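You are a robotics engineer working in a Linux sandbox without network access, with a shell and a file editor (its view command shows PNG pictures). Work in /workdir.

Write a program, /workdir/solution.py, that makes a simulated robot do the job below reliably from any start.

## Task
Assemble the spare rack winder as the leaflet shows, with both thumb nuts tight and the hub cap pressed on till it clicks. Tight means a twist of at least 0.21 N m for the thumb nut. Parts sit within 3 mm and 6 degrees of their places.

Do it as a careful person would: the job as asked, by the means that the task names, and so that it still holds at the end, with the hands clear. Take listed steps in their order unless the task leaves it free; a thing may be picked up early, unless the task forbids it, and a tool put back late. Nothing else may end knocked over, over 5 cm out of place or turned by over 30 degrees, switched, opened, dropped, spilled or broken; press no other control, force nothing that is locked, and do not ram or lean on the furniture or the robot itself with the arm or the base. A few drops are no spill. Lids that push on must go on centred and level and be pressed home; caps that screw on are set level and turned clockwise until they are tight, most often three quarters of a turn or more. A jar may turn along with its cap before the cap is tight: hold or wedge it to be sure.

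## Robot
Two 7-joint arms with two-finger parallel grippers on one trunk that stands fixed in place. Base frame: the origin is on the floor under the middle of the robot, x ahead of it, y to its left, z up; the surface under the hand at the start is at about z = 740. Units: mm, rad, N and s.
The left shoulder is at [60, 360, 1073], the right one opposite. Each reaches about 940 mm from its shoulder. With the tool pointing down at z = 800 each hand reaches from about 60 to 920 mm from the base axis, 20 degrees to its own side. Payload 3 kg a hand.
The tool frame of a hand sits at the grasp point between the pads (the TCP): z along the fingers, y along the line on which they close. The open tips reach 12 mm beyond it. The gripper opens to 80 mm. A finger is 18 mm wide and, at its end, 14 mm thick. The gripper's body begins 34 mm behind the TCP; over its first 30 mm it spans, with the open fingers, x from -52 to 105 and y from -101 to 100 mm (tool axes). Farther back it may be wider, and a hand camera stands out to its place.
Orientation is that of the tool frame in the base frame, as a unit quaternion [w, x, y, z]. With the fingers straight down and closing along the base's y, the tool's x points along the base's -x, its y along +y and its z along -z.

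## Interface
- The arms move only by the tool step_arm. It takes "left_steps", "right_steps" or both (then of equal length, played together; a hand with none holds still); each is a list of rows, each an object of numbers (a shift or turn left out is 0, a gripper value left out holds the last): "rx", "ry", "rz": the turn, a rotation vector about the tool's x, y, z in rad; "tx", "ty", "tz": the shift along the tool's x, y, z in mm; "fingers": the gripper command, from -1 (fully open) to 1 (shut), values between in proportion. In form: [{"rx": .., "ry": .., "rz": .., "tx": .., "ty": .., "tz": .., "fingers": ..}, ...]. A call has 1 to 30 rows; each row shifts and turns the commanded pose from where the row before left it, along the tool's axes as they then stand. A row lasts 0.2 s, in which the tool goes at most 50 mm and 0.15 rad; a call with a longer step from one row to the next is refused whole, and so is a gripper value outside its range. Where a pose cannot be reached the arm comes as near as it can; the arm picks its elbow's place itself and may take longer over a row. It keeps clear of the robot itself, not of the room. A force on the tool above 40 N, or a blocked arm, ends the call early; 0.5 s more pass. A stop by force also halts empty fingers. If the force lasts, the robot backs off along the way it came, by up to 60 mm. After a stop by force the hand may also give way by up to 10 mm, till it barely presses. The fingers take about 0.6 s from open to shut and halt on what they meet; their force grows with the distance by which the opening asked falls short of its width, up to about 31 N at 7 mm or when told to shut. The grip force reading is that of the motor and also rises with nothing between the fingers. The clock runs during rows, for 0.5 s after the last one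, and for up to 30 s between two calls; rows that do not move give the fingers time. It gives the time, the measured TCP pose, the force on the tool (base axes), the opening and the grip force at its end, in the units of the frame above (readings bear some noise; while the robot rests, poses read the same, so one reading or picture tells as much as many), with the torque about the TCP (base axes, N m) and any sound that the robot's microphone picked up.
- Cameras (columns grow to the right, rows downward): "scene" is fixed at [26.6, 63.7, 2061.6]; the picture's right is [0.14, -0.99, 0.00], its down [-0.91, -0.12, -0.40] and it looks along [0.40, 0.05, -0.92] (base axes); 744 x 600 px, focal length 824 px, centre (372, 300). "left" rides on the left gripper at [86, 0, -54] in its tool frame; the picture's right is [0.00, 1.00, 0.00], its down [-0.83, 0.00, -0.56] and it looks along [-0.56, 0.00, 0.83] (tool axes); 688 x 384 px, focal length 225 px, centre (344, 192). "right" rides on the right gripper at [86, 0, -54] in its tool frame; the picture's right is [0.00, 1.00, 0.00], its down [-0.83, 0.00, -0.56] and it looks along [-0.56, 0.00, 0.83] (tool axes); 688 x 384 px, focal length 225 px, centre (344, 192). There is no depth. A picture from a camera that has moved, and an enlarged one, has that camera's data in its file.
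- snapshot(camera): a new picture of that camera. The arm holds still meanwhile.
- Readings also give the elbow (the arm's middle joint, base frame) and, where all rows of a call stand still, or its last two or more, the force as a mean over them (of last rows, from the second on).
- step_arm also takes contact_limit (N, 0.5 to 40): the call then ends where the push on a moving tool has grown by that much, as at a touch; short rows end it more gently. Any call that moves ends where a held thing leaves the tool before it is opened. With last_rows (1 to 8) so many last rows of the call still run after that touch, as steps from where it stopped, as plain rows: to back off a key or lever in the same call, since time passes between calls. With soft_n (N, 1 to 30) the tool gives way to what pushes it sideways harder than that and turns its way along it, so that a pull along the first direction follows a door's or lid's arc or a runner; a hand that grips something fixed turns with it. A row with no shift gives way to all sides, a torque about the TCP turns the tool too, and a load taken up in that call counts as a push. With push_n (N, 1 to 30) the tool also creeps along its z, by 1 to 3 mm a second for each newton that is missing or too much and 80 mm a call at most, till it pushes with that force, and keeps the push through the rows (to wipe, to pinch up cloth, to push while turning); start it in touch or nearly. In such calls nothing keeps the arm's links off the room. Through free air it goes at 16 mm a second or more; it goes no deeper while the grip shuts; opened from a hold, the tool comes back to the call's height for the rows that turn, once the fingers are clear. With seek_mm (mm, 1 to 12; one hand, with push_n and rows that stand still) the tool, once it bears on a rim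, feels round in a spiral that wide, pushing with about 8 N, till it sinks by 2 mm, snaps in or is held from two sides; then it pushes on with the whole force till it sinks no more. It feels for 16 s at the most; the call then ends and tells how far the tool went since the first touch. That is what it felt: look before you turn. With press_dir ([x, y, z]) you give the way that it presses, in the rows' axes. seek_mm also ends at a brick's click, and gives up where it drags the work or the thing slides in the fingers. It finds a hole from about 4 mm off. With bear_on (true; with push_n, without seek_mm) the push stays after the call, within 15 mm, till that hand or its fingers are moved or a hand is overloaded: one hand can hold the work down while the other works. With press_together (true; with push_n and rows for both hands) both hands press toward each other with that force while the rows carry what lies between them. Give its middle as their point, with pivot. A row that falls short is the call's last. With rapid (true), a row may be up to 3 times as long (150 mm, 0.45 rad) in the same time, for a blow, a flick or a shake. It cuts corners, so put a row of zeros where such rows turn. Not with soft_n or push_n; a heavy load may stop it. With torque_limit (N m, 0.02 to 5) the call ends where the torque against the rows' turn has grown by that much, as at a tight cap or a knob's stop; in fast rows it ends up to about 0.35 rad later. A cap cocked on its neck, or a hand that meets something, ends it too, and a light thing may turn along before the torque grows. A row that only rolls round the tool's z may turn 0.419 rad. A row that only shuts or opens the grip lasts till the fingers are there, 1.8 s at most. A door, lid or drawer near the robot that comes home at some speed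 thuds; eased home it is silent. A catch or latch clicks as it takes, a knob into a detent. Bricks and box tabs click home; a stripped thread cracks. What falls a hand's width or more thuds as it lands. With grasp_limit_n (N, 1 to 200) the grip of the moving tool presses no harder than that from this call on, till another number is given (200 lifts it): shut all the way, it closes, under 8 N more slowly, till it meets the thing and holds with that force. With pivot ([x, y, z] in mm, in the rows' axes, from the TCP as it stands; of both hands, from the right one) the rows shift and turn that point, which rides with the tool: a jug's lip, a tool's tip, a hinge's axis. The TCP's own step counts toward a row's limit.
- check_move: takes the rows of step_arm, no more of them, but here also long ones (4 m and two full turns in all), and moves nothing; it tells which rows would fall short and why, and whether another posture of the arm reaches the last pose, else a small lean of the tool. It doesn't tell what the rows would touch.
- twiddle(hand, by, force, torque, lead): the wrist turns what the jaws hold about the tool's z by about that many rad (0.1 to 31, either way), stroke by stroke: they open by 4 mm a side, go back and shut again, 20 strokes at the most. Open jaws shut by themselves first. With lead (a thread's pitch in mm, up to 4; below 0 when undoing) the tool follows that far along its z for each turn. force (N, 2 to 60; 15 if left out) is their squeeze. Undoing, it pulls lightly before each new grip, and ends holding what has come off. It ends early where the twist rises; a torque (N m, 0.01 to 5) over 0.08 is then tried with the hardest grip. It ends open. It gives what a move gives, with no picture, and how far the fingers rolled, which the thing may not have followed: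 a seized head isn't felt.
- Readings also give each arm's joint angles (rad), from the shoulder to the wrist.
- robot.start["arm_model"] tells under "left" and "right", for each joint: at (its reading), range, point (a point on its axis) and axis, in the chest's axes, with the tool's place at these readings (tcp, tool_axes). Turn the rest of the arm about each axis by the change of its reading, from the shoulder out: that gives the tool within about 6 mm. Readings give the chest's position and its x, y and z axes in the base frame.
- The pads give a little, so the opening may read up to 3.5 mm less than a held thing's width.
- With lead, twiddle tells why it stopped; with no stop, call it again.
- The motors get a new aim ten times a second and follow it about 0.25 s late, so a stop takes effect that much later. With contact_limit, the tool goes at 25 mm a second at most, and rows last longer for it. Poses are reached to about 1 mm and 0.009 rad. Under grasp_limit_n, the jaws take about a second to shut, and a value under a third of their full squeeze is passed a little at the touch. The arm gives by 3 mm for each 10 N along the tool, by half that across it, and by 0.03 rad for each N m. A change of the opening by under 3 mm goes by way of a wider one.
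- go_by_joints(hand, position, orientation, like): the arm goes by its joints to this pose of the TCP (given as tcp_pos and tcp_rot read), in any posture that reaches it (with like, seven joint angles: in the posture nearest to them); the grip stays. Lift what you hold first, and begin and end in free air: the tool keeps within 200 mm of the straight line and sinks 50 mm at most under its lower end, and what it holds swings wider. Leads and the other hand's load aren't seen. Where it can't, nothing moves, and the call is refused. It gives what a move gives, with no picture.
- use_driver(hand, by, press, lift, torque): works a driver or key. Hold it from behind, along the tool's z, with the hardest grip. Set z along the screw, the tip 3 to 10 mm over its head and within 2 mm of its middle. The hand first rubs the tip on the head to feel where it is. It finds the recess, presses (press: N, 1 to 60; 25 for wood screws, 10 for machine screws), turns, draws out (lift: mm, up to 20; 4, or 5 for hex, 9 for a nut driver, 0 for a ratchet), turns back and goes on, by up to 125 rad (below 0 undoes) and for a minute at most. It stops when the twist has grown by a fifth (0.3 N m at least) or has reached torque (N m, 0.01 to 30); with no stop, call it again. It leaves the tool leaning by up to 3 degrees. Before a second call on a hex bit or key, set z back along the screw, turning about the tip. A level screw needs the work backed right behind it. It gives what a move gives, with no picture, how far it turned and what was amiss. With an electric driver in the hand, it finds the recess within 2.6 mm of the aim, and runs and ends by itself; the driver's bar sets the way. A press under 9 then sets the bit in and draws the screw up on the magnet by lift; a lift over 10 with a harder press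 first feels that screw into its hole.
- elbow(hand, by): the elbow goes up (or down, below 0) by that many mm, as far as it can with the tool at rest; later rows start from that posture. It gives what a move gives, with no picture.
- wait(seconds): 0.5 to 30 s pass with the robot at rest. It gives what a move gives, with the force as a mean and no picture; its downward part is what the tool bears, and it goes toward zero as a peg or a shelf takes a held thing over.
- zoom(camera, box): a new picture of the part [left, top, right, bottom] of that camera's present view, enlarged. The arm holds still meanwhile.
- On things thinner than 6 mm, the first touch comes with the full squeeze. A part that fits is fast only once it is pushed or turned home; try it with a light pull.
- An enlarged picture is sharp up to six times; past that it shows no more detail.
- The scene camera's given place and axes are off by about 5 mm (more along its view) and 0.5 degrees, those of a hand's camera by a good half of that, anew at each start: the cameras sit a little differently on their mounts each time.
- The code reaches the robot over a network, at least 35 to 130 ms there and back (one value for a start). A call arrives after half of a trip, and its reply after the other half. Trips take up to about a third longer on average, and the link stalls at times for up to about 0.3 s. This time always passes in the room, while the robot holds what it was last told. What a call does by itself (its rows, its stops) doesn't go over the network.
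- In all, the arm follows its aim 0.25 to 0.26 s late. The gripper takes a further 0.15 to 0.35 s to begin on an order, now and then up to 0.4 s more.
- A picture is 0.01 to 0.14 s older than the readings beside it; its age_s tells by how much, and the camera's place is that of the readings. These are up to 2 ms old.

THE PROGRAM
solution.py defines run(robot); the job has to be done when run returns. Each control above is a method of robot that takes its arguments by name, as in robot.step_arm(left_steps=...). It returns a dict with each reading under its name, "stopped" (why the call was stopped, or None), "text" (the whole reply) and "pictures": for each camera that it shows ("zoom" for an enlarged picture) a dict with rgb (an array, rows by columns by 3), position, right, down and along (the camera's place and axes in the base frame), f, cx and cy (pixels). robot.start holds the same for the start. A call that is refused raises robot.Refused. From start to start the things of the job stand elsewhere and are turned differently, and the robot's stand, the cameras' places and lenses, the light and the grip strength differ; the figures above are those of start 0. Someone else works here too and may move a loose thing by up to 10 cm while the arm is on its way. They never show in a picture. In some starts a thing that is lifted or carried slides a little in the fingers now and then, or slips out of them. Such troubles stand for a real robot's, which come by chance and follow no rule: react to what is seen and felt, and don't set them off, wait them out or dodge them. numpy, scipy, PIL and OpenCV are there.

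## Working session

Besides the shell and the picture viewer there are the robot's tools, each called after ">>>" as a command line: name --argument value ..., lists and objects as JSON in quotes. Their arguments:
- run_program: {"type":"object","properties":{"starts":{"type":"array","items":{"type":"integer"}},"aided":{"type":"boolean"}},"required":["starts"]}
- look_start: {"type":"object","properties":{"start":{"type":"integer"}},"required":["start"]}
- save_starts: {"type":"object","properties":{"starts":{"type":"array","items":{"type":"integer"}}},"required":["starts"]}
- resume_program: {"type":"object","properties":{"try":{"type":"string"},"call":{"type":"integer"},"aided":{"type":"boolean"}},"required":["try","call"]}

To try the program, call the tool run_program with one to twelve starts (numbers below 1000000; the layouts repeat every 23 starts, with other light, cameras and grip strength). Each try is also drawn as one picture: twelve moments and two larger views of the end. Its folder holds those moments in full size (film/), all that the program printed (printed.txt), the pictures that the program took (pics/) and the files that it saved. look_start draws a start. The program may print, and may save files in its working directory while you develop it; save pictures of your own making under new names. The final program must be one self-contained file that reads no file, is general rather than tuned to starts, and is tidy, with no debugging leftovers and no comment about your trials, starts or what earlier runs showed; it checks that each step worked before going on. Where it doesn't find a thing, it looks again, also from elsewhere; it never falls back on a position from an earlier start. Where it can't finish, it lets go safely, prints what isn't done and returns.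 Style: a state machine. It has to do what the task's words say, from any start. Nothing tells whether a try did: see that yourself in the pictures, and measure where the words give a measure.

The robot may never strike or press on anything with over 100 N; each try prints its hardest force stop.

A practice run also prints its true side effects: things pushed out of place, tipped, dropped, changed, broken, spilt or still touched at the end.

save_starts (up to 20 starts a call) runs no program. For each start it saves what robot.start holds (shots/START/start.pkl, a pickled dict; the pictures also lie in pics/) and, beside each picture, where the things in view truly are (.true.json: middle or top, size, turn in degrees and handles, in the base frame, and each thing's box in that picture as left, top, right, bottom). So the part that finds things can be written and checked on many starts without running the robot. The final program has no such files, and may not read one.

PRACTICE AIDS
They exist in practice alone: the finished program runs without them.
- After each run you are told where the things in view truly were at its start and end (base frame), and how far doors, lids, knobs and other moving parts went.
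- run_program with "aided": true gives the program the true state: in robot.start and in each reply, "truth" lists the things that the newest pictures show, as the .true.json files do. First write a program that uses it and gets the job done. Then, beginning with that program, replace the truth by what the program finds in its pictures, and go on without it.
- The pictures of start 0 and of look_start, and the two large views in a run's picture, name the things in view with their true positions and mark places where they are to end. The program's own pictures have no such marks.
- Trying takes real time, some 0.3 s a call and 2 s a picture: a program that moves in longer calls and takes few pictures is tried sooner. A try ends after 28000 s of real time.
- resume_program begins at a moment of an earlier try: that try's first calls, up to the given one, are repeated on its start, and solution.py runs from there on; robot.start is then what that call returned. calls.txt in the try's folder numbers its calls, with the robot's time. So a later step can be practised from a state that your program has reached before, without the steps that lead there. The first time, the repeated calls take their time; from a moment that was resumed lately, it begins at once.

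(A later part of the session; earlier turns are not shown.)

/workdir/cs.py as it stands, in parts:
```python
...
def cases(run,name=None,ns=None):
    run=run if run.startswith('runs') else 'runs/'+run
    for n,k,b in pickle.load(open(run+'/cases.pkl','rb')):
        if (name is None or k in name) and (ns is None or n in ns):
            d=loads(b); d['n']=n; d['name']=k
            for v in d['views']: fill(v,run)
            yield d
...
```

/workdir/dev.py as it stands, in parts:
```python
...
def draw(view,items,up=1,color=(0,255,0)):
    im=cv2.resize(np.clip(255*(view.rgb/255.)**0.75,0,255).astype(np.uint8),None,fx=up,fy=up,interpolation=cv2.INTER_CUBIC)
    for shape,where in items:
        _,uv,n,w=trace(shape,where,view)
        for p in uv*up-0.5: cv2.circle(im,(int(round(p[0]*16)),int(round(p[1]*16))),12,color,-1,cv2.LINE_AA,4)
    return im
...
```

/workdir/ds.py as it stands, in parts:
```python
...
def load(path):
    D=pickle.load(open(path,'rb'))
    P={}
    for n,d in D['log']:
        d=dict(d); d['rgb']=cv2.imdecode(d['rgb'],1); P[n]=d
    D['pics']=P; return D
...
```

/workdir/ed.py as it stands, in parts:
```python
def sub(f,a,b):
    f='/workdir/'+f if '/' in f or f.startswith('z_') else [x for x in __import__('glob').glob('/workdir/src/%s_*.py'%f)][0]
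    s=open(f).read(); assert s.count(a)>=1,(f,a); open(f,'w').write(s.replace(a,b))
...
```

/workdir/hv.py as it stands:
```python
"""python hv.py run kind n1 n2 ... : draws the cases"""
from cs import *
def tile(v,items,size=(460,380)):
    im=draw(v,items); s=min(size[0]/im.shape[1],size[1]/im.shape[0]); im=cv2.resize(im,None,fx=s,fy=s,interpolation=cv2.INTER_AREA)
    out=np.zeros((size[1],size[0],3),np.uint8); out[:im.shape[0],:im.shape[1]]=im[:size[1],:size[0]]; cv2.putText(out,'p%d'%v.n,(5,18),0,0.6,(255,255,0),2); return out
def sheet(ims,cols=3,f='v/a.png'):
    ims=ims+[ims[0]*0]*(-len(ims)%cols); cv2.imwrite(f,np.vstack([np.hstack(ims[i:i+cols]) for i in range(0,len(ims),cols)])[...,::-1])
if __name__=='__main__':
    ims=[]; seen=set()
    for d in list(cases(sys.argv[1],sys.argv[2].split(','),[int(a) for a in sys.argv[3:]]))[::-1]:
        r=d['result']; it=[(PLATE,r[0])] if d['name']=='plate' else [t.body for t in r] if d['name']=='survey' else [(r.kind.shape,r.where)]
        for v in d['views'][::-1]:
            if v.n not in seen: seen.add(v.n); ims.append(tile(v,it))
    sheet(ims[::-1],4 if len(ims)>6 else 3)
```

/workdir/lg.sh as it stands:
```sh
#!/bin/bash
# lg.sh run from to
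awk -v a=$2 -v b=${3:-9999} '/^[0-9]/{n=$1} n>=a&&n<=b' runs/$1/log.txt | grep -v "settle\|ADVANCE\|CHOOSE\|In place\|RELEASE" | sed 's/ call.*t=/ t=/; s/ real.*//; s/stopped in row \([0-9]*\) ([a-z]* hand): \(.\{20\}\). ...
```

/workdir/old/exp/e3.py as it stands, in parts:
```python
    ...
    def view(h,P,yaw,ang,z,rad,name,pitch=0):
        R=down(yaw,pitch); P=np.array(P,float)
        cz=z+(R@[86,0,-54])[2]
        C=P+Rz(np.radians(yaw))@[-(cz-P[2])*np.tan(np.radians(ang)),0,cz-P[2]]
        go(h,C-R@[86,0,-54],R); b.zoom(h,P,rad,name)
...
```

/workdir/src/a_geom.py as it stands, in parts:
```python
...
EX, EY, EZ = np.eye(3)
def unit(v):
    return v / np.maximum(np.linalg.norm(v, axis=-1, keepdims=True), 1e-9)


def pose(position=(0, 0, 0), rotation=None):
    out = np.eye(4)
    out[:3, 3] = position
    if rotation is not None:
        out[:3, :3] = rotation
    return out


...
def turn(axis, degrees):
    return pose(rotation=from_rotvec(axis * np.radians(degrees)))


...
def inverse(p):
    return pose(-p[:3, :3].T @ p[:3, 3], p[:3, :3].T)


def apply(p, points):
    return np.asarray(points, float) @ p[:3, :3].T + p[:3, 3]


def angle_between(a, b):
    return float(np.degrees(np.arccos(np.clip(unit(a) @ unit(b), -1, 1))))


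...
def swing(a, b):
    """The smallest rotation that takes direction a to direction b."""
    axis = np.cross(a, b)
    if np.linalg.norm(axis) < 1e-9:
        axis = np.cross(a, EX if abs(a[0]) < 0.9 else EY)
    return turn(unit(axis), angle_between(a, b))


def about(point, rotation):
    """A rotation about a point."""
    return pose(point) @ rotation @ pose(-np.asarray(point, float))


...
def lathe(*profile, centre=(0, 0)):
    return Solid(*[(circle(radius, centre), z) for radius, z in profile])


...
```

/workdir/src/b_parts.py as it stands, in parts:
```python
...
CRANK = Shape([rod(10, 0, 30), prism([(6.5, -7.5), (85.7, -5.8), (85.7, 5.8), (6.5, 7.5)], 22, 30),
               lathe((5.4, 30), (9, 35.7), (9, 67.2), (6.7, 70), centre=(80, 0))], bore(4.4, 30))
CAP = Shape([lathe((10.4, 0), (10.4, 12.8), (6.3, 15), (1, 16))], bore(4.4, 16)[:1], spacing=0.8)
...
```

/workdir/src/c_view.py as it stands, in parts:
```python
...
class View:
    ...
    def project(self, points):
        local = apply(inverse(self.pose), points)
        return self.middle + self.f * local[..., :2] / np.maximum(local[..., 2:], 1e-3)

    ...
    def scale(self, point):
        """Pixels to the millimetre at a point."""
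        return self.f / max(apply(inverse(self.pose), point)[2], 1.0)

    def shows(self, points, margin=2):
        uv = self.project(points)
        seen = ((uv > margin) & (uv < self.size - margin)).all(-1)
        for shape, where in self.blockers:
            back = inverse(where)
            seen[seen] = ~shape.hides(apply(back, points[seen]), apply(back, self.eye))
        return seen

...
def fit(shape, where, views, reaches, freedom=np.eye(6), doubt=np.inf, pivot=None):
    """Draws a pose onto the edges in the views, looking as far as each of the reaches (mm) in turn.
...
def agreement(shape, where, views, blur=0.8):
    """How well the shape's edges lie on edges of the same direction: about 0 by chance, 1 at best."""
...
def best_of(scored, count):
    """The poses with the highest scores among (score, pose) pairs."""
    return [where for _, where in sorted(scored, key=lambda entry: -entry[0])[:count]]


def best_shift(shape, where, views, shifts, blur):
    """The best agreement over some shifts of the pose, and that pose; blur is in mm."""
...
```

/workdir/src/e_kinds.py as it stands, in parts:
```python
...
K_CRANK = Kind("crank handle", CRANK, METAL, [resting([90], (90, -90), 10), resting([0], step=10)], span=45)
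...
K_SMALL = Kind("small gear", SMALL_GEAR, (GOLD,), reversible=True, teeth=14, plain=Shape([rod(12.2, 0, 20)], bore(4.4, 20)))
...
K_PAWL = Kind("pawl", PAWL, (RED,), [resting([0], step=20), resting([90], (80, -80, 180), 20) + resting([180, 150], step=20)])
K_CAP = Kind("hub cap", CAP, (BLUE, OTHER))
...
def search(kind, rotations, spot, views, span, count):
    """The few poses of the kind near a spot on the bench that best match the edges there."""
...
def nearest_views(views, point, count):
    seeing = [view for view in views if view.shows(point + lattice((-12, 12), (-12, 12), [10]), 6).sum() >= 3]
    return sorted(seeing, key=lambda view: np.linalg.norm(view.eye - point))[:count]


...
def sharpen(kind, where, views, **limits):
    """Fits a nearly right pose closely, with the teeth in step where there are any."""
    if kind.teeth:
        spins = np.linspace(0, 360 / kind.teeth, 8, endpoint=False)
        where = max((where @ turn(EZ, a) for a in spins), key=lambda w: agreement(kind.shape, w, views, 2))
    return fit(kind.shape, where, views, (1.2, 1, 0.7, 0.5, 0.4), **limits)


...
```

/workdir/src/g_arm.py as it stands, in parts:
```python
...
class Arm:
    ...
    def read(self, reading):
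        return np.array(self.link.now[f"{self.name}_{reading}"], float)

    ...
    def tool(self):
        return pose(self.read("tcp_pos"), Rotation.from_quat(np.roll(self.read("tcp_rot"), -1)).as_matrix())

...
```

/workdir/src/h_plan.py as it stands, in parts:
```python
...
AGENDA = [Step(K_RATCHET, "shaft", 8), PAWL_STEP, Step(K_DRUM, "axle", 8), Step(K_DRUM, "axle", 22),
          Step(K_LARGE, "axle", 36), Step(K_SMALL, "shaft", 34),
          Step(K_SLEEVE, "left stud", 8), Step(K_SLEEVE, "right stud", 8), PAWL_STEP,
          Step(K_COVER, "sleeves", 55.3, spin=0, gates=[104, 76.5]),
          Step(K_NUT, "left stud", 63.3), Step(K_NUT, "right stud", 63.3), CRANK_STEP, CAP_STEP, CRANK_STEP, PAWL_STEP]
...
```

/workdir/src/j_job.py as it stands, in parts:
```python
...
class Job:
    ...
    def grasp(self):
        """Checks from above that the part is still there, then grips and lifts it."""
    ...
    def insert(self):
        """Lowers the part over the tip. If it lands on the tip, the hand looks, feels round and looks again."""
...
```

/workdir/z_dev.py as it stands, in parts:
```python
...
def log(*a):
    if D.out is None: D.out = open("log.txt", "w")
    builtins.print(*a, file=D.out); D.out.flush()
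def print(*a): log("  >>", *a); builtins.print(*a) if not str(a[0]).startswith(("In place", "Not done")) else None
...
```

```bash
cd /workdir && export OMP_NUM_THREADS=1 && cat > t.py <<'E'
from hv import *
ims=[]
for r,ns in [('020_start1',[136,137,145,146]),('020_start19',[135,136,137]),('020_start21',[141,142,143,144])]:
    for d in cases(r,['held'],ns):
        ims.append(tile(d['views'][0],[(d['kind'].shape,d['result'].where)]))
sheet(ims,4)
E
python t.py
```

```text
(no output)
```

View /workdir/v/a.png

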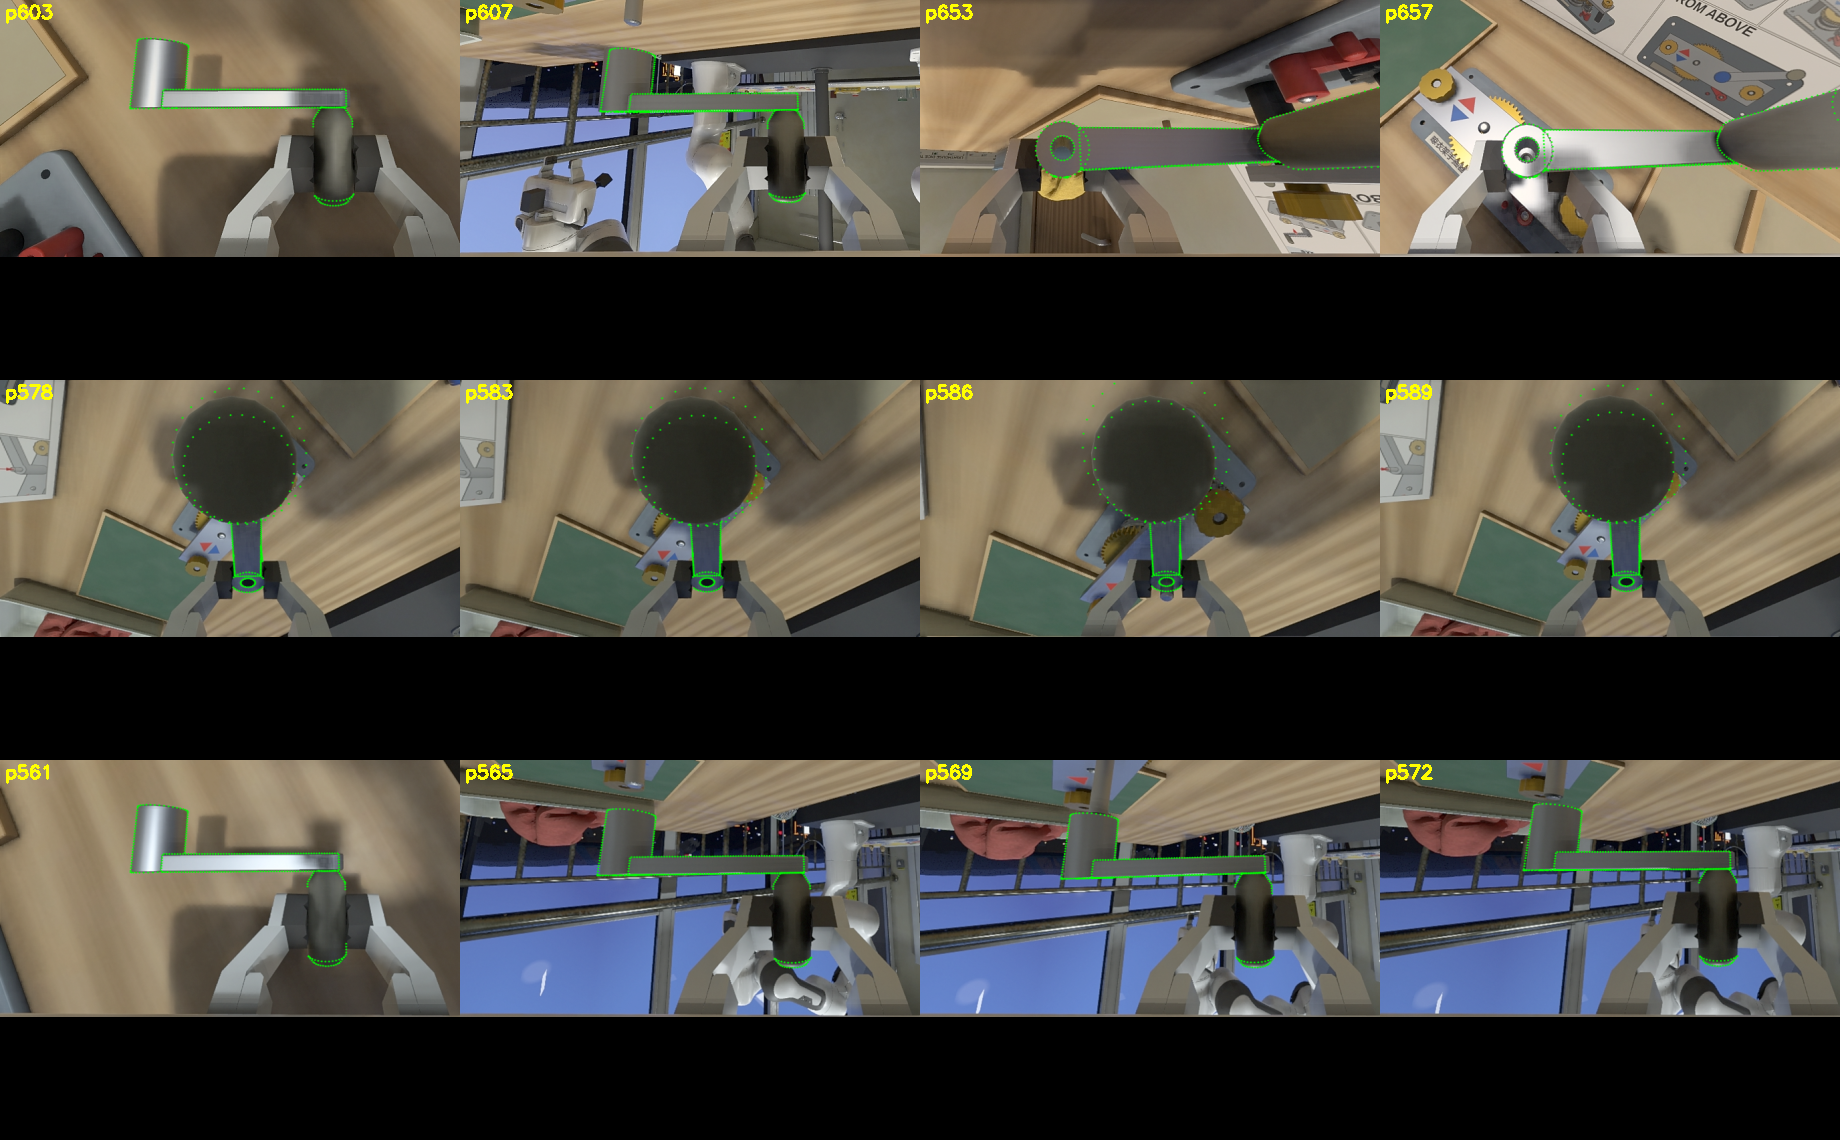

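```bash
cd /workdir && export OMP_NUM_THREADS=1 && W=150 ./lg.sh 020_start21 155 163; n=$(grep -m1 "INSPECT \[small" runs/020_start22/log.txt | cut -d' ' -f1); W=150 ./lg.sh 020_start22 $n $((n+12)); grep -B12 -A6 "slipped" runs/020_start14/log.txt | cut -c1-170; cat > t.py <<'E'
from hv import *
ims=[]
for r,ns in [('020_start21',[153,155,158,161]),('020_start22',range(60,74))]:
    for d in cases(r,['loose','examine'],ns):
        if d['result'].kind in (K_CAP,K_SMALL): ims.append(tile(d['views'][-1],[d['result'].body]))
d=next(cases('020_start21',['survey']))
for v in nearest_views(d['views'],np.array([763,-178,750.]),2):
    u=v.project(np.array([763,-200,750.])).astype(int); ims.append(cv2.resize(v.rgb[max(u[1]-76,0):u[1]+76,max(u[0]-92,0):u[0]+92],(460,380)))
sheet(ims,4)
E
python t.py
```

```text
155 GRASP [hub cap on the shaft] t=1096
 loose p599 [0.9 0.2] L1.25
 stop: r7 the force on the too [ 764.1 -180.1 769.4] [-0.3 0.1 0.8]
 >> The fingers did not close on the hub cap.
156 INSPECT [hub cap on the shaft] t=1106
 examine p606 hub cap [ 762.9 -178.6 750. ] t[-0.5 -0. ] y-119.4 off 1.0 L1.32
157 PLAN [hub cap on the shaft] t=1112
 grasp right c2 lean0 op37 h0 [ 763. -179. 766.] tilt0 tw4 st645
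158 GRASP [hub cap on the shaft] t=1112
 loose p609 [ 0.7 -0.3] L1.28
 stop: r7 the force on the too [ 763.5 -179.1 769.2] [ 0.7 0.1 -0.5]
 >> The fingers did not close on the hub cap.
159 INSPECT [hub cap on the shaft] t=1127
 examine p619 hub cap [ 763.2 -178.7 749.3] t[-0.6 -0.4] y178.1 off 0.8 L1.33
160 PLAN [hub cap on the shaft] t=1132
 grasp right c2 lean0 op37 h0 [ 763. -179. 765.] tilt0 tw34 st645
161 GRASP [hub cap on the shaft] t=1132
 loose p622 [0.1 0.4] L1.27
162 CARRY [hub cap on the shaft] t=1148
 held p630 d [-0.3 -0.3 -0.3] r [-0.3 0.2 -0. ] L1.20 op19.9
 placing c0 [716. -1. 850.] tilt1 tw36 st657 part [716. -0.9 834. ] t[ 0. -0.] y-165.6
163 ALIGN [hub cap on the shaft] t=1153
 held p633 d [-0.7 0.1 0.5] r [ 0.2 -2.1 -0. ] L1.18 op19.9
 plate p634 moved [ 0.1 -0.1] yaw -90.54 m0.79
60 INSPECT [small gear on the shaft] t=430
 examine p204 small gear [525.4 307.1 745.6] t30 y-178.2 off 1.9 L0.98
 examine p204 thumb nut [519.5 318.6 749.4] t85 y-98.8 off 6.7 L0.42
61 PLAN [small gear on the shaft] t=437
 grasp left c4 lean0 op40 h0 [517. 308. 761.] tilt30 tw47 st324
62 GRASP [small gear on the shaft] t=437
 loose p207 [-1.6 -0.2] L0.68
 ~ left hand out of reach, approached as far as the arm can: row 4 (row 4: joint 6 at its end (1 is at the shoulder); short by 6.0 mm and 0.0 rad)
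 >> The fingers did not close on the small gear.
63 INSPECT [small gear on the shaft] t=455
 examine p214 small gear [525.6 307. 745.8] t30 y-179.0 off 0.3 L1.04
 examine p214 thumb nut [518.2 303.2 746.7] t58 y66.8 off 3.9 L0.47
64 PLAN [small gear on the shaft] t=462
 grasp left c13 lean0 op40 h0 [517. 308. 761.] tilt30 tw-133 st324
65 GRASP [small gear on the shaft] t=462
 loose p218 [0.8 0.1] L0.68
 ~ left hand out of reach, approached as far as the arm can: row 4 (row 4: joint 6 at its end (1 is at the shoulder); short by 6.0 mm and 0.0 rad)
 >> The fingers did not close on the small gear.
66 INSPECT [small gear on the shaft] t=484
 examine p226 small gear [526. 307. 745.3] t30 y-149.8 off 0.7 L1.10
 examine p226 thumb nut [522.3 314.9 753.2] t53 y-64.4 off 6.3 L0.59
67 PLAN [small gear on the shaft] t=493
 grasp right c17 lean0 op40 h0 [517. 308. 761.] tilt30 tw68 st690
68 GRASP [small gear on the shaft] t=507
 loose p231 [-0.1 0.2] L0.62
69 CARRY [small gear on the shaft] t=522
 held p235 d [-0.3 -0.1 -0.2] r [-0.1 -0.5 0.1] L1.06 op20.7
 placing c7 [617. 45. 820.] tilt1 tw68 st602 part [617.8 45.1 802.8] t[-0. -0.] y-180.0
70 ALIGN [small gear on the shaft] t=528
 held p238 d [-0.4 -0. 0.3] r [0.1 0.1 0. ] L1.09 op20.7
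 plate p239 moved [ 0.5 -0.2] yaw -90.05 m0.77
71 INSERT [small gear on the shaft] t=532
 at [24.8 -0.2 64.7] t[-0. -0.2] y-89.8 F [-0.9 0.7 0.2]
    examine p202 thumb nut [575.7 142.1 739.8] t[-2.5  2.7] y-5.2 off 3.8 L0.58 2.4s
61 PLAN [small gear on the shaft] call 202 t=397 real 813
    grasp left c0 lean0 op40 h0 [575. 144. 758.] tilt0 tw22 st481
62 GRASP [small gear on the shaft] call 203 t=397 real 826
    loose p205 [ 0.  -0.2] L0.69
    settle 2 [ 0.5 -0.3 -0.2] 0.2
63 CARRY [small gear on the shaft] call 210 t=415 real 836
    held p211 d [-0.5 -0.1  0.6] r [-0.   0.   0.4] L1.14 op21.7 2.3s
    stop: stopped in row 10 (left hand): the held thing left the tool; the commanded pose is now the measured one [670.5  77.5 877.9] [ 1. -2. -2.]
    ~ heard: thud
  >> carry: the left arm was stopped: stopped in row 10 (left hand): the held thing left the tool; the commanded pose is now the measured one
64 RECOVER [small gear on the shaft] call 213 t=420 real 854
  >> The small gear has slipped out of the fingers.
65 SURVEY [small gear on the shaft] call 215 t=422 real 856
    found 8s plate [ 813 -190] t2 1.11, cap [822 -12] t2 1.10, nut [582 -78] t2 1.25, nut [ 726 -236] t2 1.25, gear [574 145] t6 0.99, sleeve [ 665 -162] t1 1.11, sleeve 
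66 CHOOSE [small gear on the shaft] call 240 t=460 real 923
67 INSPECT [small gear on the shaft] call 240 t=460 real 923
    examine p244 small gear [574.2 143.9 740.6] t[-0.2 -0. ] y2.0 off 1.6 L1.08 3.9s
    examine p244 thumb nut [561.5 140.8 752.7] t86 y-38.6 off 7.3 L0.49 2.6s
--
  >> In place: spacer sleeve on the left stud.
86 CHOOSE [spacer sleeve on the right stud] call 293 t=569 real 1145
87 INSPECT [spacer sleeve on the right stud] call 293 t=569 real 1145
    examine p298 spacer sleeve [ 675.3 -199.7  749.5] t[-0.1  0.1] y3.5 off 0.2 L1.19 2.1s
88 PLAN [spacer sleeve on the right stud] call 298 t=580 real 1165
    grasp right c0 lean0 op34 h0 [ 675. -200.  793.] tilt0 tw52 st552
89 GRASP [spacer sleeve on the right stud] call 299 t=580 real 1171
    loose p301 [-0.1 -0.2] L1.29
    settle 2 [-0.2  0.  -0.4] 0.2
90 CARRY [spacer sleeve on the right stud] call 306 t=595 real 1192
  >> carry: the spacer sleeve is no longer in the fingers
91 RECOVER [spacer sleeve on the right stud] call 306 t=595 real 1192
  >> The spacer sleeve has slipped out of the fingers.
    stop: stopped in row 1 (right hand): the held thing left the tool; the commanded pose is now the measured one [ 675.  -201.2  832. ] [ 0.3 -0.3  0.3]
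  >> recover: the right arm was stopped: stopped in row 1 (right hand): the held thing left the tool; the commanded pose is now the measured one
92 RECOVER [spacer sleeve on the right stud] call 308 t=598 real 1195
93 CHOOSE [spacer sleeve on the right stud] call 310 t=600 real 1199
94 SURVEY [spacer sleeve on the right stud] call 310 t=600 real 1199
    found 7s plate [ 813 -190] t2 1.13, cap [822 -12] t1 1.10, nut [582 -79] t3 1.26, nut [ 726 -236] t3 1.27, sleeve [ 674 -200] t1 1.25, handle [607  52] t89 0.93 MISSI
```

View /workdir/v/a.png

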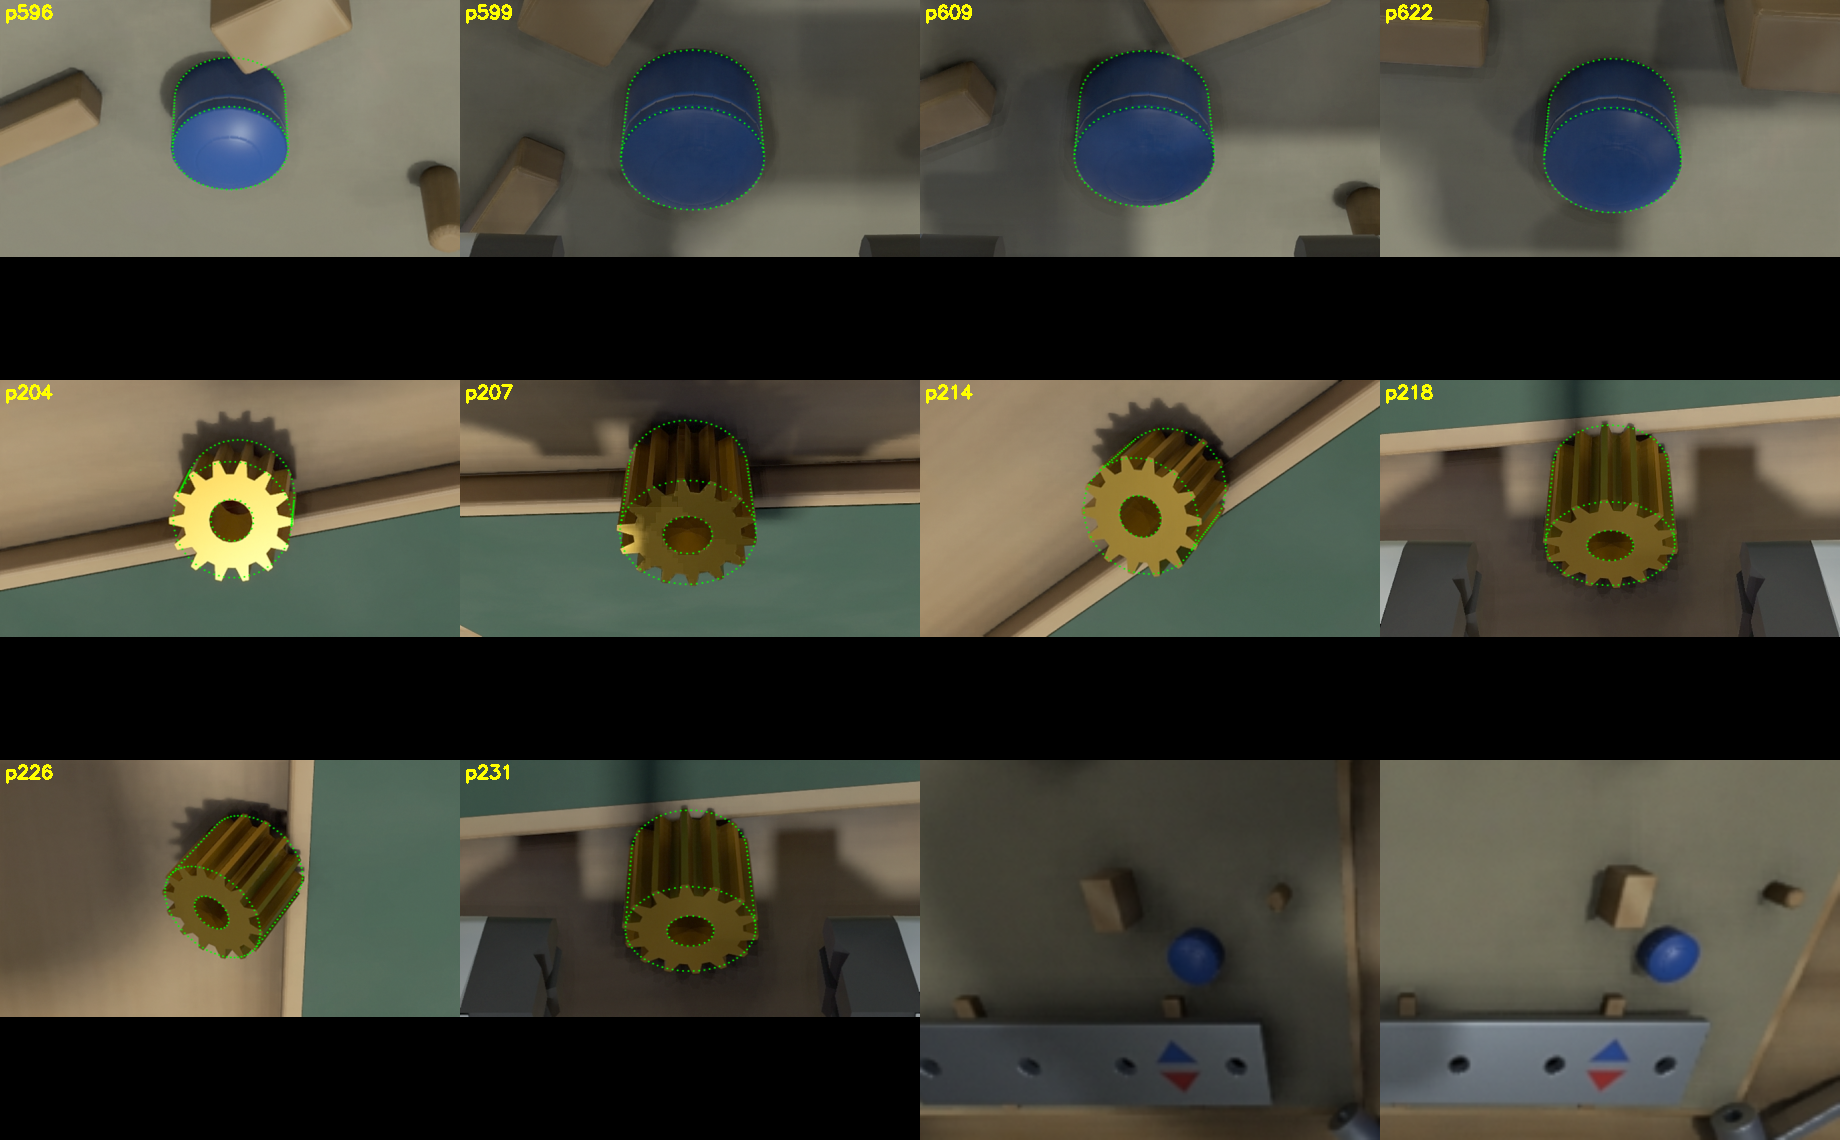

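```bash
cd /workdir && export OMP_NUM_THREADS=1 && cat > h5.py <<'E'
"""held estimates against the post, for inserts that went straight on"""
from cs import *
def chains(runs):
    for r in runs:
        L=open('runs/%s/log.txt'%r).read()
        C=list(cases(r,['held'])); byn={}
        for d in C: byn.setdefault(d['n'],[]).append(d)
        S=re.findall(r'^(\d+) (\w+) \[(.*?)\].*\n((?:\s.*\n)*)',L,re.M)
        for i,(n,st,step,body) in enumerate(S):
            if st!='GRASP' or i+4>=len(S) or S[i+1][1]!='CARRY' or S[i+2][1]!='ALIGN': continue
            j=i+1
            while S[j][1] in('CARRY','ALIGN','INSERT'): j+=1
            if S[j][1] not in('RELEASE','PRESS'): continue
            ds_=[d for k in range(i+1,j) for d in byn.get(int(S[k][0]),[])]
            m=re.search(r'at \[(.*?)\] t\[(.*?)\] y(\S+) F \[(.*?)\]',S[j-1][3])
            if not m: continue
            at,t,y,F=np.array(m[1].split(),float),np.array(m[2].split(),float),float(m[3]),np.array(m[4].split(),float)
            stp=[s for s in AGENDA if str(s)==step][0]
            A=pose(at)@swing(EZ,np.r_[np.radians(t),1])@turn(EZ,y)
            last=ds_[-1]; used=inverse(last['views'][0].tool)@last['result'].where
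            toolp=A@inverse(used)
            yield r,int(n),stp,ds_,toolp,F
def err(stp,toolp,held):
    """error of the bore's bottom, in the hand's level axes (x, y)"""
    e=(toolp@held)[:3,3]-stp.place[:3,3]; e[2]=0
    y=unit(toolp[:3,1]*(1,1,0)); return np.array([e@np.cross(EZ,y),e@y])
RUNS=['018_start0','018_start3','018_start5']+[os.path.basename(r) for r in sorted(glob.glob('runs/020*'))]
if __name__=='__main__':
    out={}
    for r,n,stp,D,toolp,F in chains(RUNS):
        H=[D[0]['grasp'].held]+[inverse(d['views'][0].tool)@d['result'].where for d in D[:2]]
        out.setdefault(stp.kind.name,[]).append(np.r_[np.ravel([err(stp,toolp,h) for h in H]),np.linalg.norm(F[:2]),len(D)])
    for k,v in out.items():
        v=np.array(v); print('%-14s'%k,len(v),'mean',v.mean(0),'sd',v.std(0)[:6],'max',np.abs(v).max(0))
E
python h5.py
```

```text
ratchet wheel  17 mean [ 0.1   0.11 -0.23  0.14 -0.25  0.2   1.87  2.  ] sd [0.88 0.31 0.68 0.33 0.55 0.35] max [1.87 0.76 1.36 0.66 1.03 0.73 3.83 2.  ]
pawl           13 mean [-0.23  0.01 -0.03  0.02 -0.03  0.01  1.75  2.31] sd [0.65 0.44 0.51 0.35 0.37 0.37] max [1.95 0.8  1.53 0.73 0.93 0.78 3.49 4.  ]
wire drum      26 mean [ 0.63 -0.08  0.14 -0.05 -0.12 -0.05  1.73  2.15] sd [0.51 0.37 0.44 0.36 0.43 0.35] max [1.9  1.02 1.45 0.81 1.37 0.74 4.92 4.  ]
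large gear     12 mean [ 0.54 -0.14  0.05 -0.12  0.11 -0.09  1.3   2.17] sd [0.79 0.44 0.65 0.38 0.6  0.38] max [2.49 0.82 1.31 0.82 1.14 0.82 2.91 4.  ]
small gear     12 mean [ 0.52  0.03  0.05  0.05 -0.28  0.05  2.45  2.  ] sd [0.63 0.39 0.5  0.35 0.46 0.34] max [1.75 0.76 0.91 0.61 1.16 0.58 5.   2.  ]
spacer sleeve  18 mean [ 0.3  -0.22 -0.41 -0.22 -0.06 -0.18  1.71  2.17] sd [0.85 0.57 0.77 0.52 0.75 0.52] max [2.66 1.22 2.04 1.04 1.96 1.1  4.1  3.  ]
cover plate    8 mean [ 0.09 -0.34  0.02 -0.3   0.05 -0.34  1.39  3.  ] sd [0.73 0.4  0.52 0.29 0.48 0.33] max [1.27 0.8  0.77 0.7  0.72 0.77 4.24 3.  ]
thumb nut      16 mean [-0.27 -0.12  0.11 -0.07 -0.12 -0.05  1.73  2.25] sd [0.53 0.3  0.3  0.23 0.43 0.23] max [1.31 0.73 0.81 0.49 1.05 0.52 3.83 4.  ]
crank handle   9 mean [ 3.98  0.07  2.76 -0.17  1.07  0.1   1.9   2.78] sd [11.54  0.35  5.57  0.46  2.28  0.37] max [36.15  0.59 17.3   1.01  5.72  0.77  4.21  5.  ]
hub cap        7 mean [ 0.28  0.12 -0.3   0.16 -0.21  0.18  1.24  2.29] sd [0.36 0.26 0.4  0.42 0.38 0.41] max [1.   0.43 0.86 0.7  0.83 0.69 2.94 4.  ]
```

```bash
cd /workdir && export OMP_NUM_THREADS=1 && cat > t.py <<'E'
from hv import *
ims=[]
for r,ns in [('020_start1',[133,142]),('020_start19',[131]),('020_start21',[138])]:
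    for d in cases(r,['examine'],ns):
      for v in d['views'][:2]:
        W=d['result'].where; c=v.project(apply(W,(80,0,50))); s=v.scale(apply(W,(80,0,50)))
        im=draw(v,[(CRANK,W)],up=2); h=int(30*s*2); x,y=(c*2).astype(int)
        im=np.pad(im,((h,h),(h,h),(0,0)))[y:y+2*h,x:x+2*h]
        ims.append(cv2.resize(im,(440,440),interpolation=cv2.INTER_AREA))
sheet(ims,4)
E
python t.py
```

```text
(no output)
```

View /workdir/v/a.png

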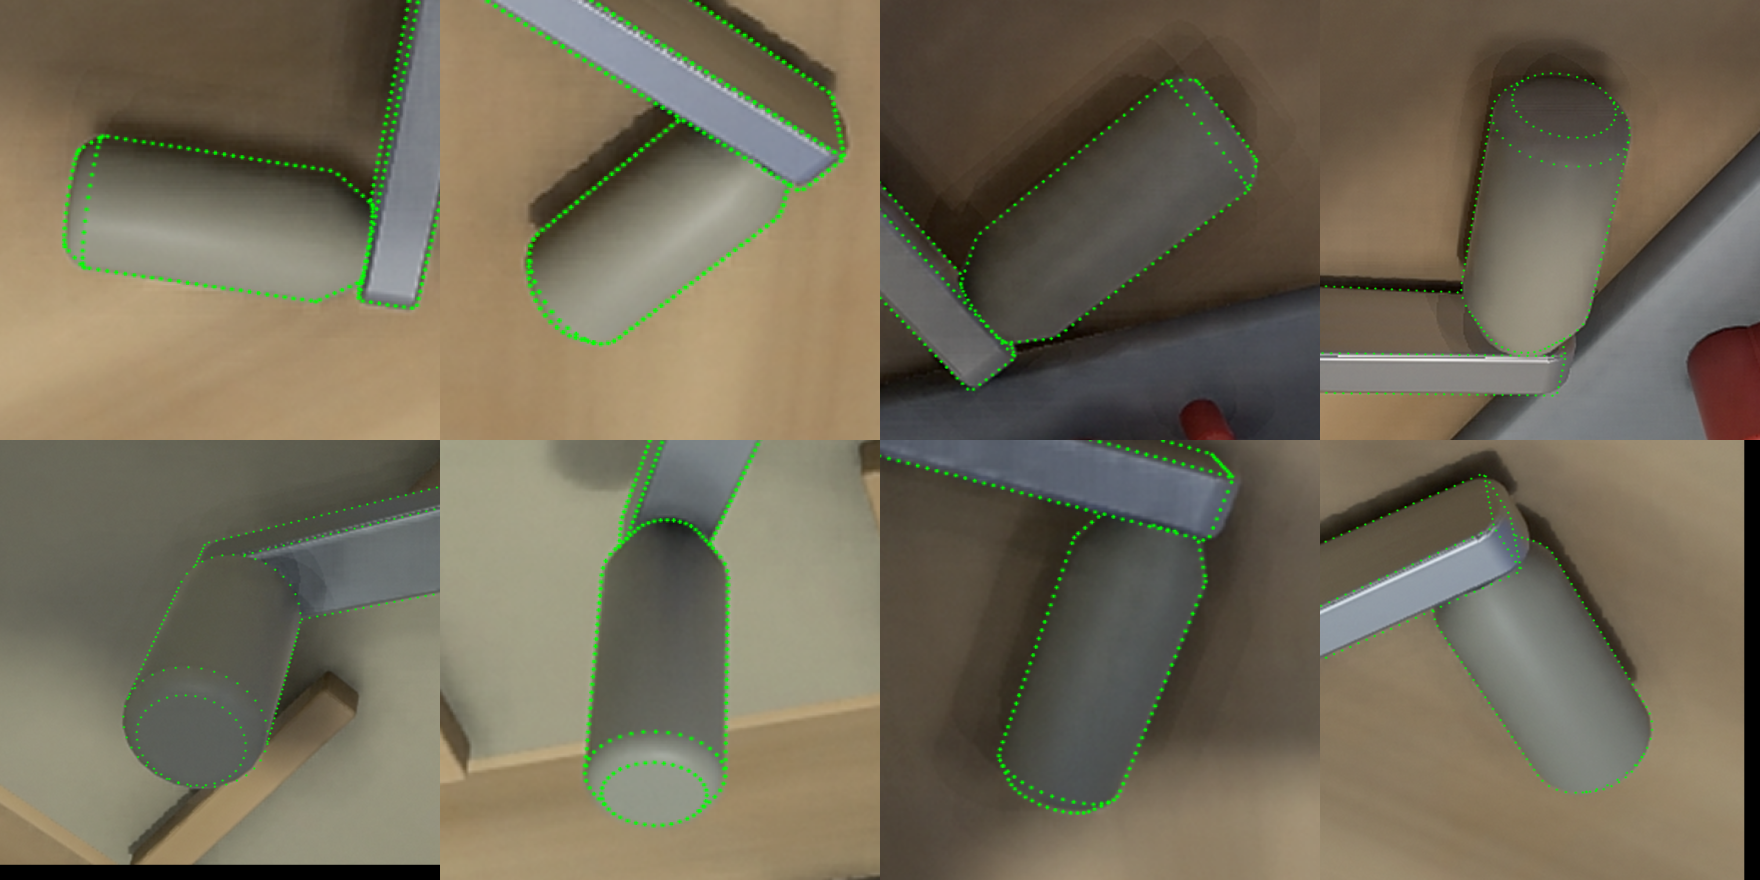

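```bash
cd /workdir && export OMP_NUM_THREADS=1 && cat ed.py && cat > e.py <<'E'
from ed import *
sub('b',"lathe((5.4, 30), (9, 35.7), (9, 67.2), (6.7, 70), centre=(80, 0))]","lathe((5.4, 30), (8.1, 33.5), (9, 37), (9, 66.5), (8.3, 68.7), (6.5, 70), centre=(80, 0))]")
sub('c',"""        seen = ((uv > margin) & (uv < self.size - margin)).all(-1)
""","""        seen = ((uv > margin) & (uv < self.size - margin)).all(-1) & (np.linalg.norm(points - self.eye, axis=-1) > 40)
""")
E
python e.py && cat > h6.py <<'E'
from h5 import *
def steady_wide(kind, grasp, view):
    hold, views, closing = grasp.hold, [view], view.tool[:3, 1]
    guess = view.tool @ grasp.held
    across = unit(np.cross(closing, apply(guess, hold.point) - view.eye))
    deeper, slides = np.cross(across, closing), np.arange(-12, 12.5, 0.75)[:, None] * across
    def own_axis(where): return (where @ hold.frame)[:3, 2]
    def settled(start, doubt=(4, 0.5, 4, 0.1, 0.05, 0.015)):
        axes = np.column_stack([closing, own_axis(start), np.cross(closing, own_axis(start))])
        limits = dict(freedom=block_diag(np.column_stack([across,closing,deeper]), axes), pivot=apply(start, hold.point), doubt=np.array(doubt))
        return sharpen(kind, fit(kind.plain, start, views, (2, 1.5, 1.5, 1), **limits), views, **limits)
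    def merit(where):
        slid = np.linalg.norm(apply(where, hold.point) - apply(guess, hold.point))
        turned = angle_between(where[:3, 2], guess[:3, 2])
        return agreement(kind.shape, where, views, 1.5) - 0.003 * slid - 0.001 * turned
    steady=settled(guess,(2,0.5,DD,RR,0.03,0.01))
    where, passes = guess, [(kind.plain, closing, 32), (kind.shape, closing, 20)]
    if kind in (K_PAWL, K_CRANK): passes.insert(0, (kind.plain, own_axis(guess), 88))
    for shape, axis, most in passes:
        tries = [pose(depth * deeper) @ about(apply(where, hold.point), turn(axis, angle)) @ where
                 for depth in (-8, -4, 0, 4, 8) for angle in range(-most, most + 1, 4)]
        starts = best_of([best_shift(shape, start, views, slides, 0.5) for start in tries], 6)
        where = max(map(settled, [where] + starts), key=merit)
    return steady,merit(steady),where,merit(where)
DD,RR=0.3,0.004
if __name__=='__main__':
    out=[]; part=int(sys.argv[1])
    for r,n,stp,D,toolp,F in chains(RUNS[part::2]):
        g=D[0]['grasp']; row=[]
        for d in D[:2]:
            v=d['views'][0]; s,ms,w,mw=steady_wide(stp.kind,g,v)
            hs,hw=inverse(v.tool)@s,inverse(v.tool)@w
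            row.append((v.n,err(stp,toolp,hs)[0],err(stp,toolp,hw)[0],ms,mw,np.linalg.norm((s-w)[:3,3]),angle_between(s[:3,2],w[:3,2])))
            g=g._replace(held=hw if mw>ms+0.06 else hs)
        out.append((r,n,stp.kind.name,len(D),row))
    pickle.dump(out,open('v/h6_%d.pkl'%part,'wb'))
E
(python h6.py 0 & python h6.py 1; wait); cat > t.py <<'E'
import pickle,numpy as np
np.set_printoptions(precision=2,suppress=True,linewidth=200)
O=sum([pickle.load(open('v/h6_%d.pkl'%k,'rb')) for k in (0,1)],[])
for kind in dict.fromkeys(o[2] for o in O):
    A=np.array([o[4] for o in O if o[2]==kind])
    print('%-14s'%kind,'steady rms',np.sqrt((A[:,:,1]**2).mean(0)),'max',np.abs(A[:,:,1]).max(0),'wide rms',np.sqrt((A[:,:,2]**2).mean(0)),'max',np.abs(A[:,:,2]).max(0),'merit',np.percentile(A[:,:,3],[0,10,50]))
for o in O:
    for r in o[4]:
        if r[4]-r[3]>0.04: print(o[:4],np.array(r))
E
python t.py
```

```text
def sub(f,a,b):
    f='/workdir/'+f if '/' in f or f.startswith('z_') else [x for x in __import__('glob').glob('/workdir/src/%s_*.py'%f)][0]
    s=open(f).read(); assert s.count(a)>=1,(f,a); open(f,'w').write(s.replace(a,b))
def func(f,start,new):
    """replace the def/class that begins with `start`"""
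    import re,glob
    f=glob.glob('/workdir/src/%s_*.py'%f)[0]; s=open(f).read(); i=s.index(start); ind=len(start)-len(start.lstrip(' '))
    m=re.compile(r'\n+(?= {0,%d}[^ \n])'%ind).search(s,s.index('\n',i)); j=m.start() if m else len(s.rstrip('\n'))
    open(f,'w').write(s[:i]+new.strip('\n')+s[j:])
ratchet wheel  steady rms [0.81 0.77] max [1.46 1.42] wide rms [0.72 0.64] max [1.36 1.02] merit [0.42 0.45 0.5 ]
pawl           steady rms [0.6  0.36] max [1.67 0.83] wide rms [0.59 0.35] max [1.9  0.89] merit [0.39 0.69 0.72]
wire drum      steady rms [0.79 0.71] max [1.83 1.74] wide rms [0.45 0.43] max [1.45 1.39] merit [0.52 0.59 0.66]
large gear     steady rms [1.01 0.68] max [2.69 1.28] wide rms [0.64 0.64] max [1.31 1.13] merit [0.14 0.28 0.38]
small gear     steady rms [0.81 0.79] max [1.7  1.67] wide rms [0.52 0.59] max [0.91 1.23] merit [0.59 0.6  0.64]
spacer sleeve  steady rms [0.81 0.78] max [2.45 2.3 ] wide rms [0.85 0.73] max [1.88 1.95] merit [0.59 0.66 0.71]
cover plate    steady rms [0.7  0.65] max [1.32 1.22] wide rms [0.45 0.48] max [0.75 0.72] merit [0.67 0.68 0.75]
thumb nut      steady rms [0.59 0.56] max [1.37 1.18] wide rms [0.39 0.47] max [1.19 1.03] merit [0.51 0.55 0.59]
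crank handle   steady rms [12.11  2.18] max [35.93  4.79] wide rms [3.44 2.25] max [8.28 4.36] merit [0.34 0.45 0.64]
hub cap        steady rms [0.49 0.47] max [1.1  1.04] wide rms [0.54 0.45] max [0.97 0.87] merit [0.72 0.74 0.77]
('018_start0', 47, 'large gear', 2) [170.     1.03   0.09   0.36   0.47   1.2    0.1 ]
('018_start0', 130, 'crank handle', 2) [553.    -2.19  -8.28   0.64   0.69   6.11   2.05]
('018_start5', 7, 'ratchet wheel', 2) [63.    0.87 -0.44  0.46  0.51  1.72  0.49]
('018_start5', 60, 'large gear', 2) [243.     0.95  -0.41   0.27   0.42   1.47   1.69]
('020_start11', 47, 'large gear', 4) [181.    -0.33  -1.13   0.14   0.45   4.21   0.06]
('020_start11', 120, 'thumb nut', 2) [446.    -0.88   0.3    0.59   0.64   1.3    1.94]
('020_start11', 120, 'thumb nut', 2) [449.    -0.92   0.16   0.52   0.58   1.18   1.82]
('020_start11', 134, 'crank handle', 2) [567.    -1.56  -0.43   0.36   0.7    2.67   6.2 ]
('020_start14', 52, 'large gear', 2) [186.    -0.73  -0.55   0.15   0.35   3.06   1.  ]
('020_start14', 111, 'cover plate', 3) [380.    -1.22  -0.13   0.68   0.73   1.12   0.11]
('020_start22', 32, 'wire drum', 2) [138.     1.68  -0.26   0.56   0.62   2.08   0.69]
('020_start9', 47, 'large gear', 2) [174.     0.73   0.03   0.34   0.41   1.01   0.32]
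('018_start3', 65, 'large gear', 2) [305.     0.21  -0.32   0.31   0.36   0.73   0.23]
('018_start3', 168, 'crank handle', 4) [1014.     35.93   -2.25    0.34    0.64   40.09    1.86]
('020_start1', 17, 'pawl', 2) [86.   -1.67 -0.4   0.39  0.71  1.29  3.16]
('020_start1', 47, 'large gear', 2) [160.     0.18  -0.61   0.37   0.42   0.88   0.16]
('020_start19', 50, 'large gear', 2) [190.     2.69   1.22   0.32   0.42   1.94   0.07]
('020_start21', 52, 'large gear', 2) [192.     0.97  -0.58   0.29   0.37   2.08   0.35]
('020_start21', 107, 'thumb nut', 2) [319.    -1.37  -0.19   0.62   0.67   1.31   0.08]
('020_start21', 140, 'crank handle', 4) [561.     4.6    5.36   0.69   0.75   1.05   0.69]
('020_start21', 140, 'crank handle', 4) [565.     4.79   4.1    0.57   0.61   0.82   2.97]
('020_start4', 47, 'large gear', 2) [172.     0.96   0.31   0.35   0.4    0.88   0.31]
```

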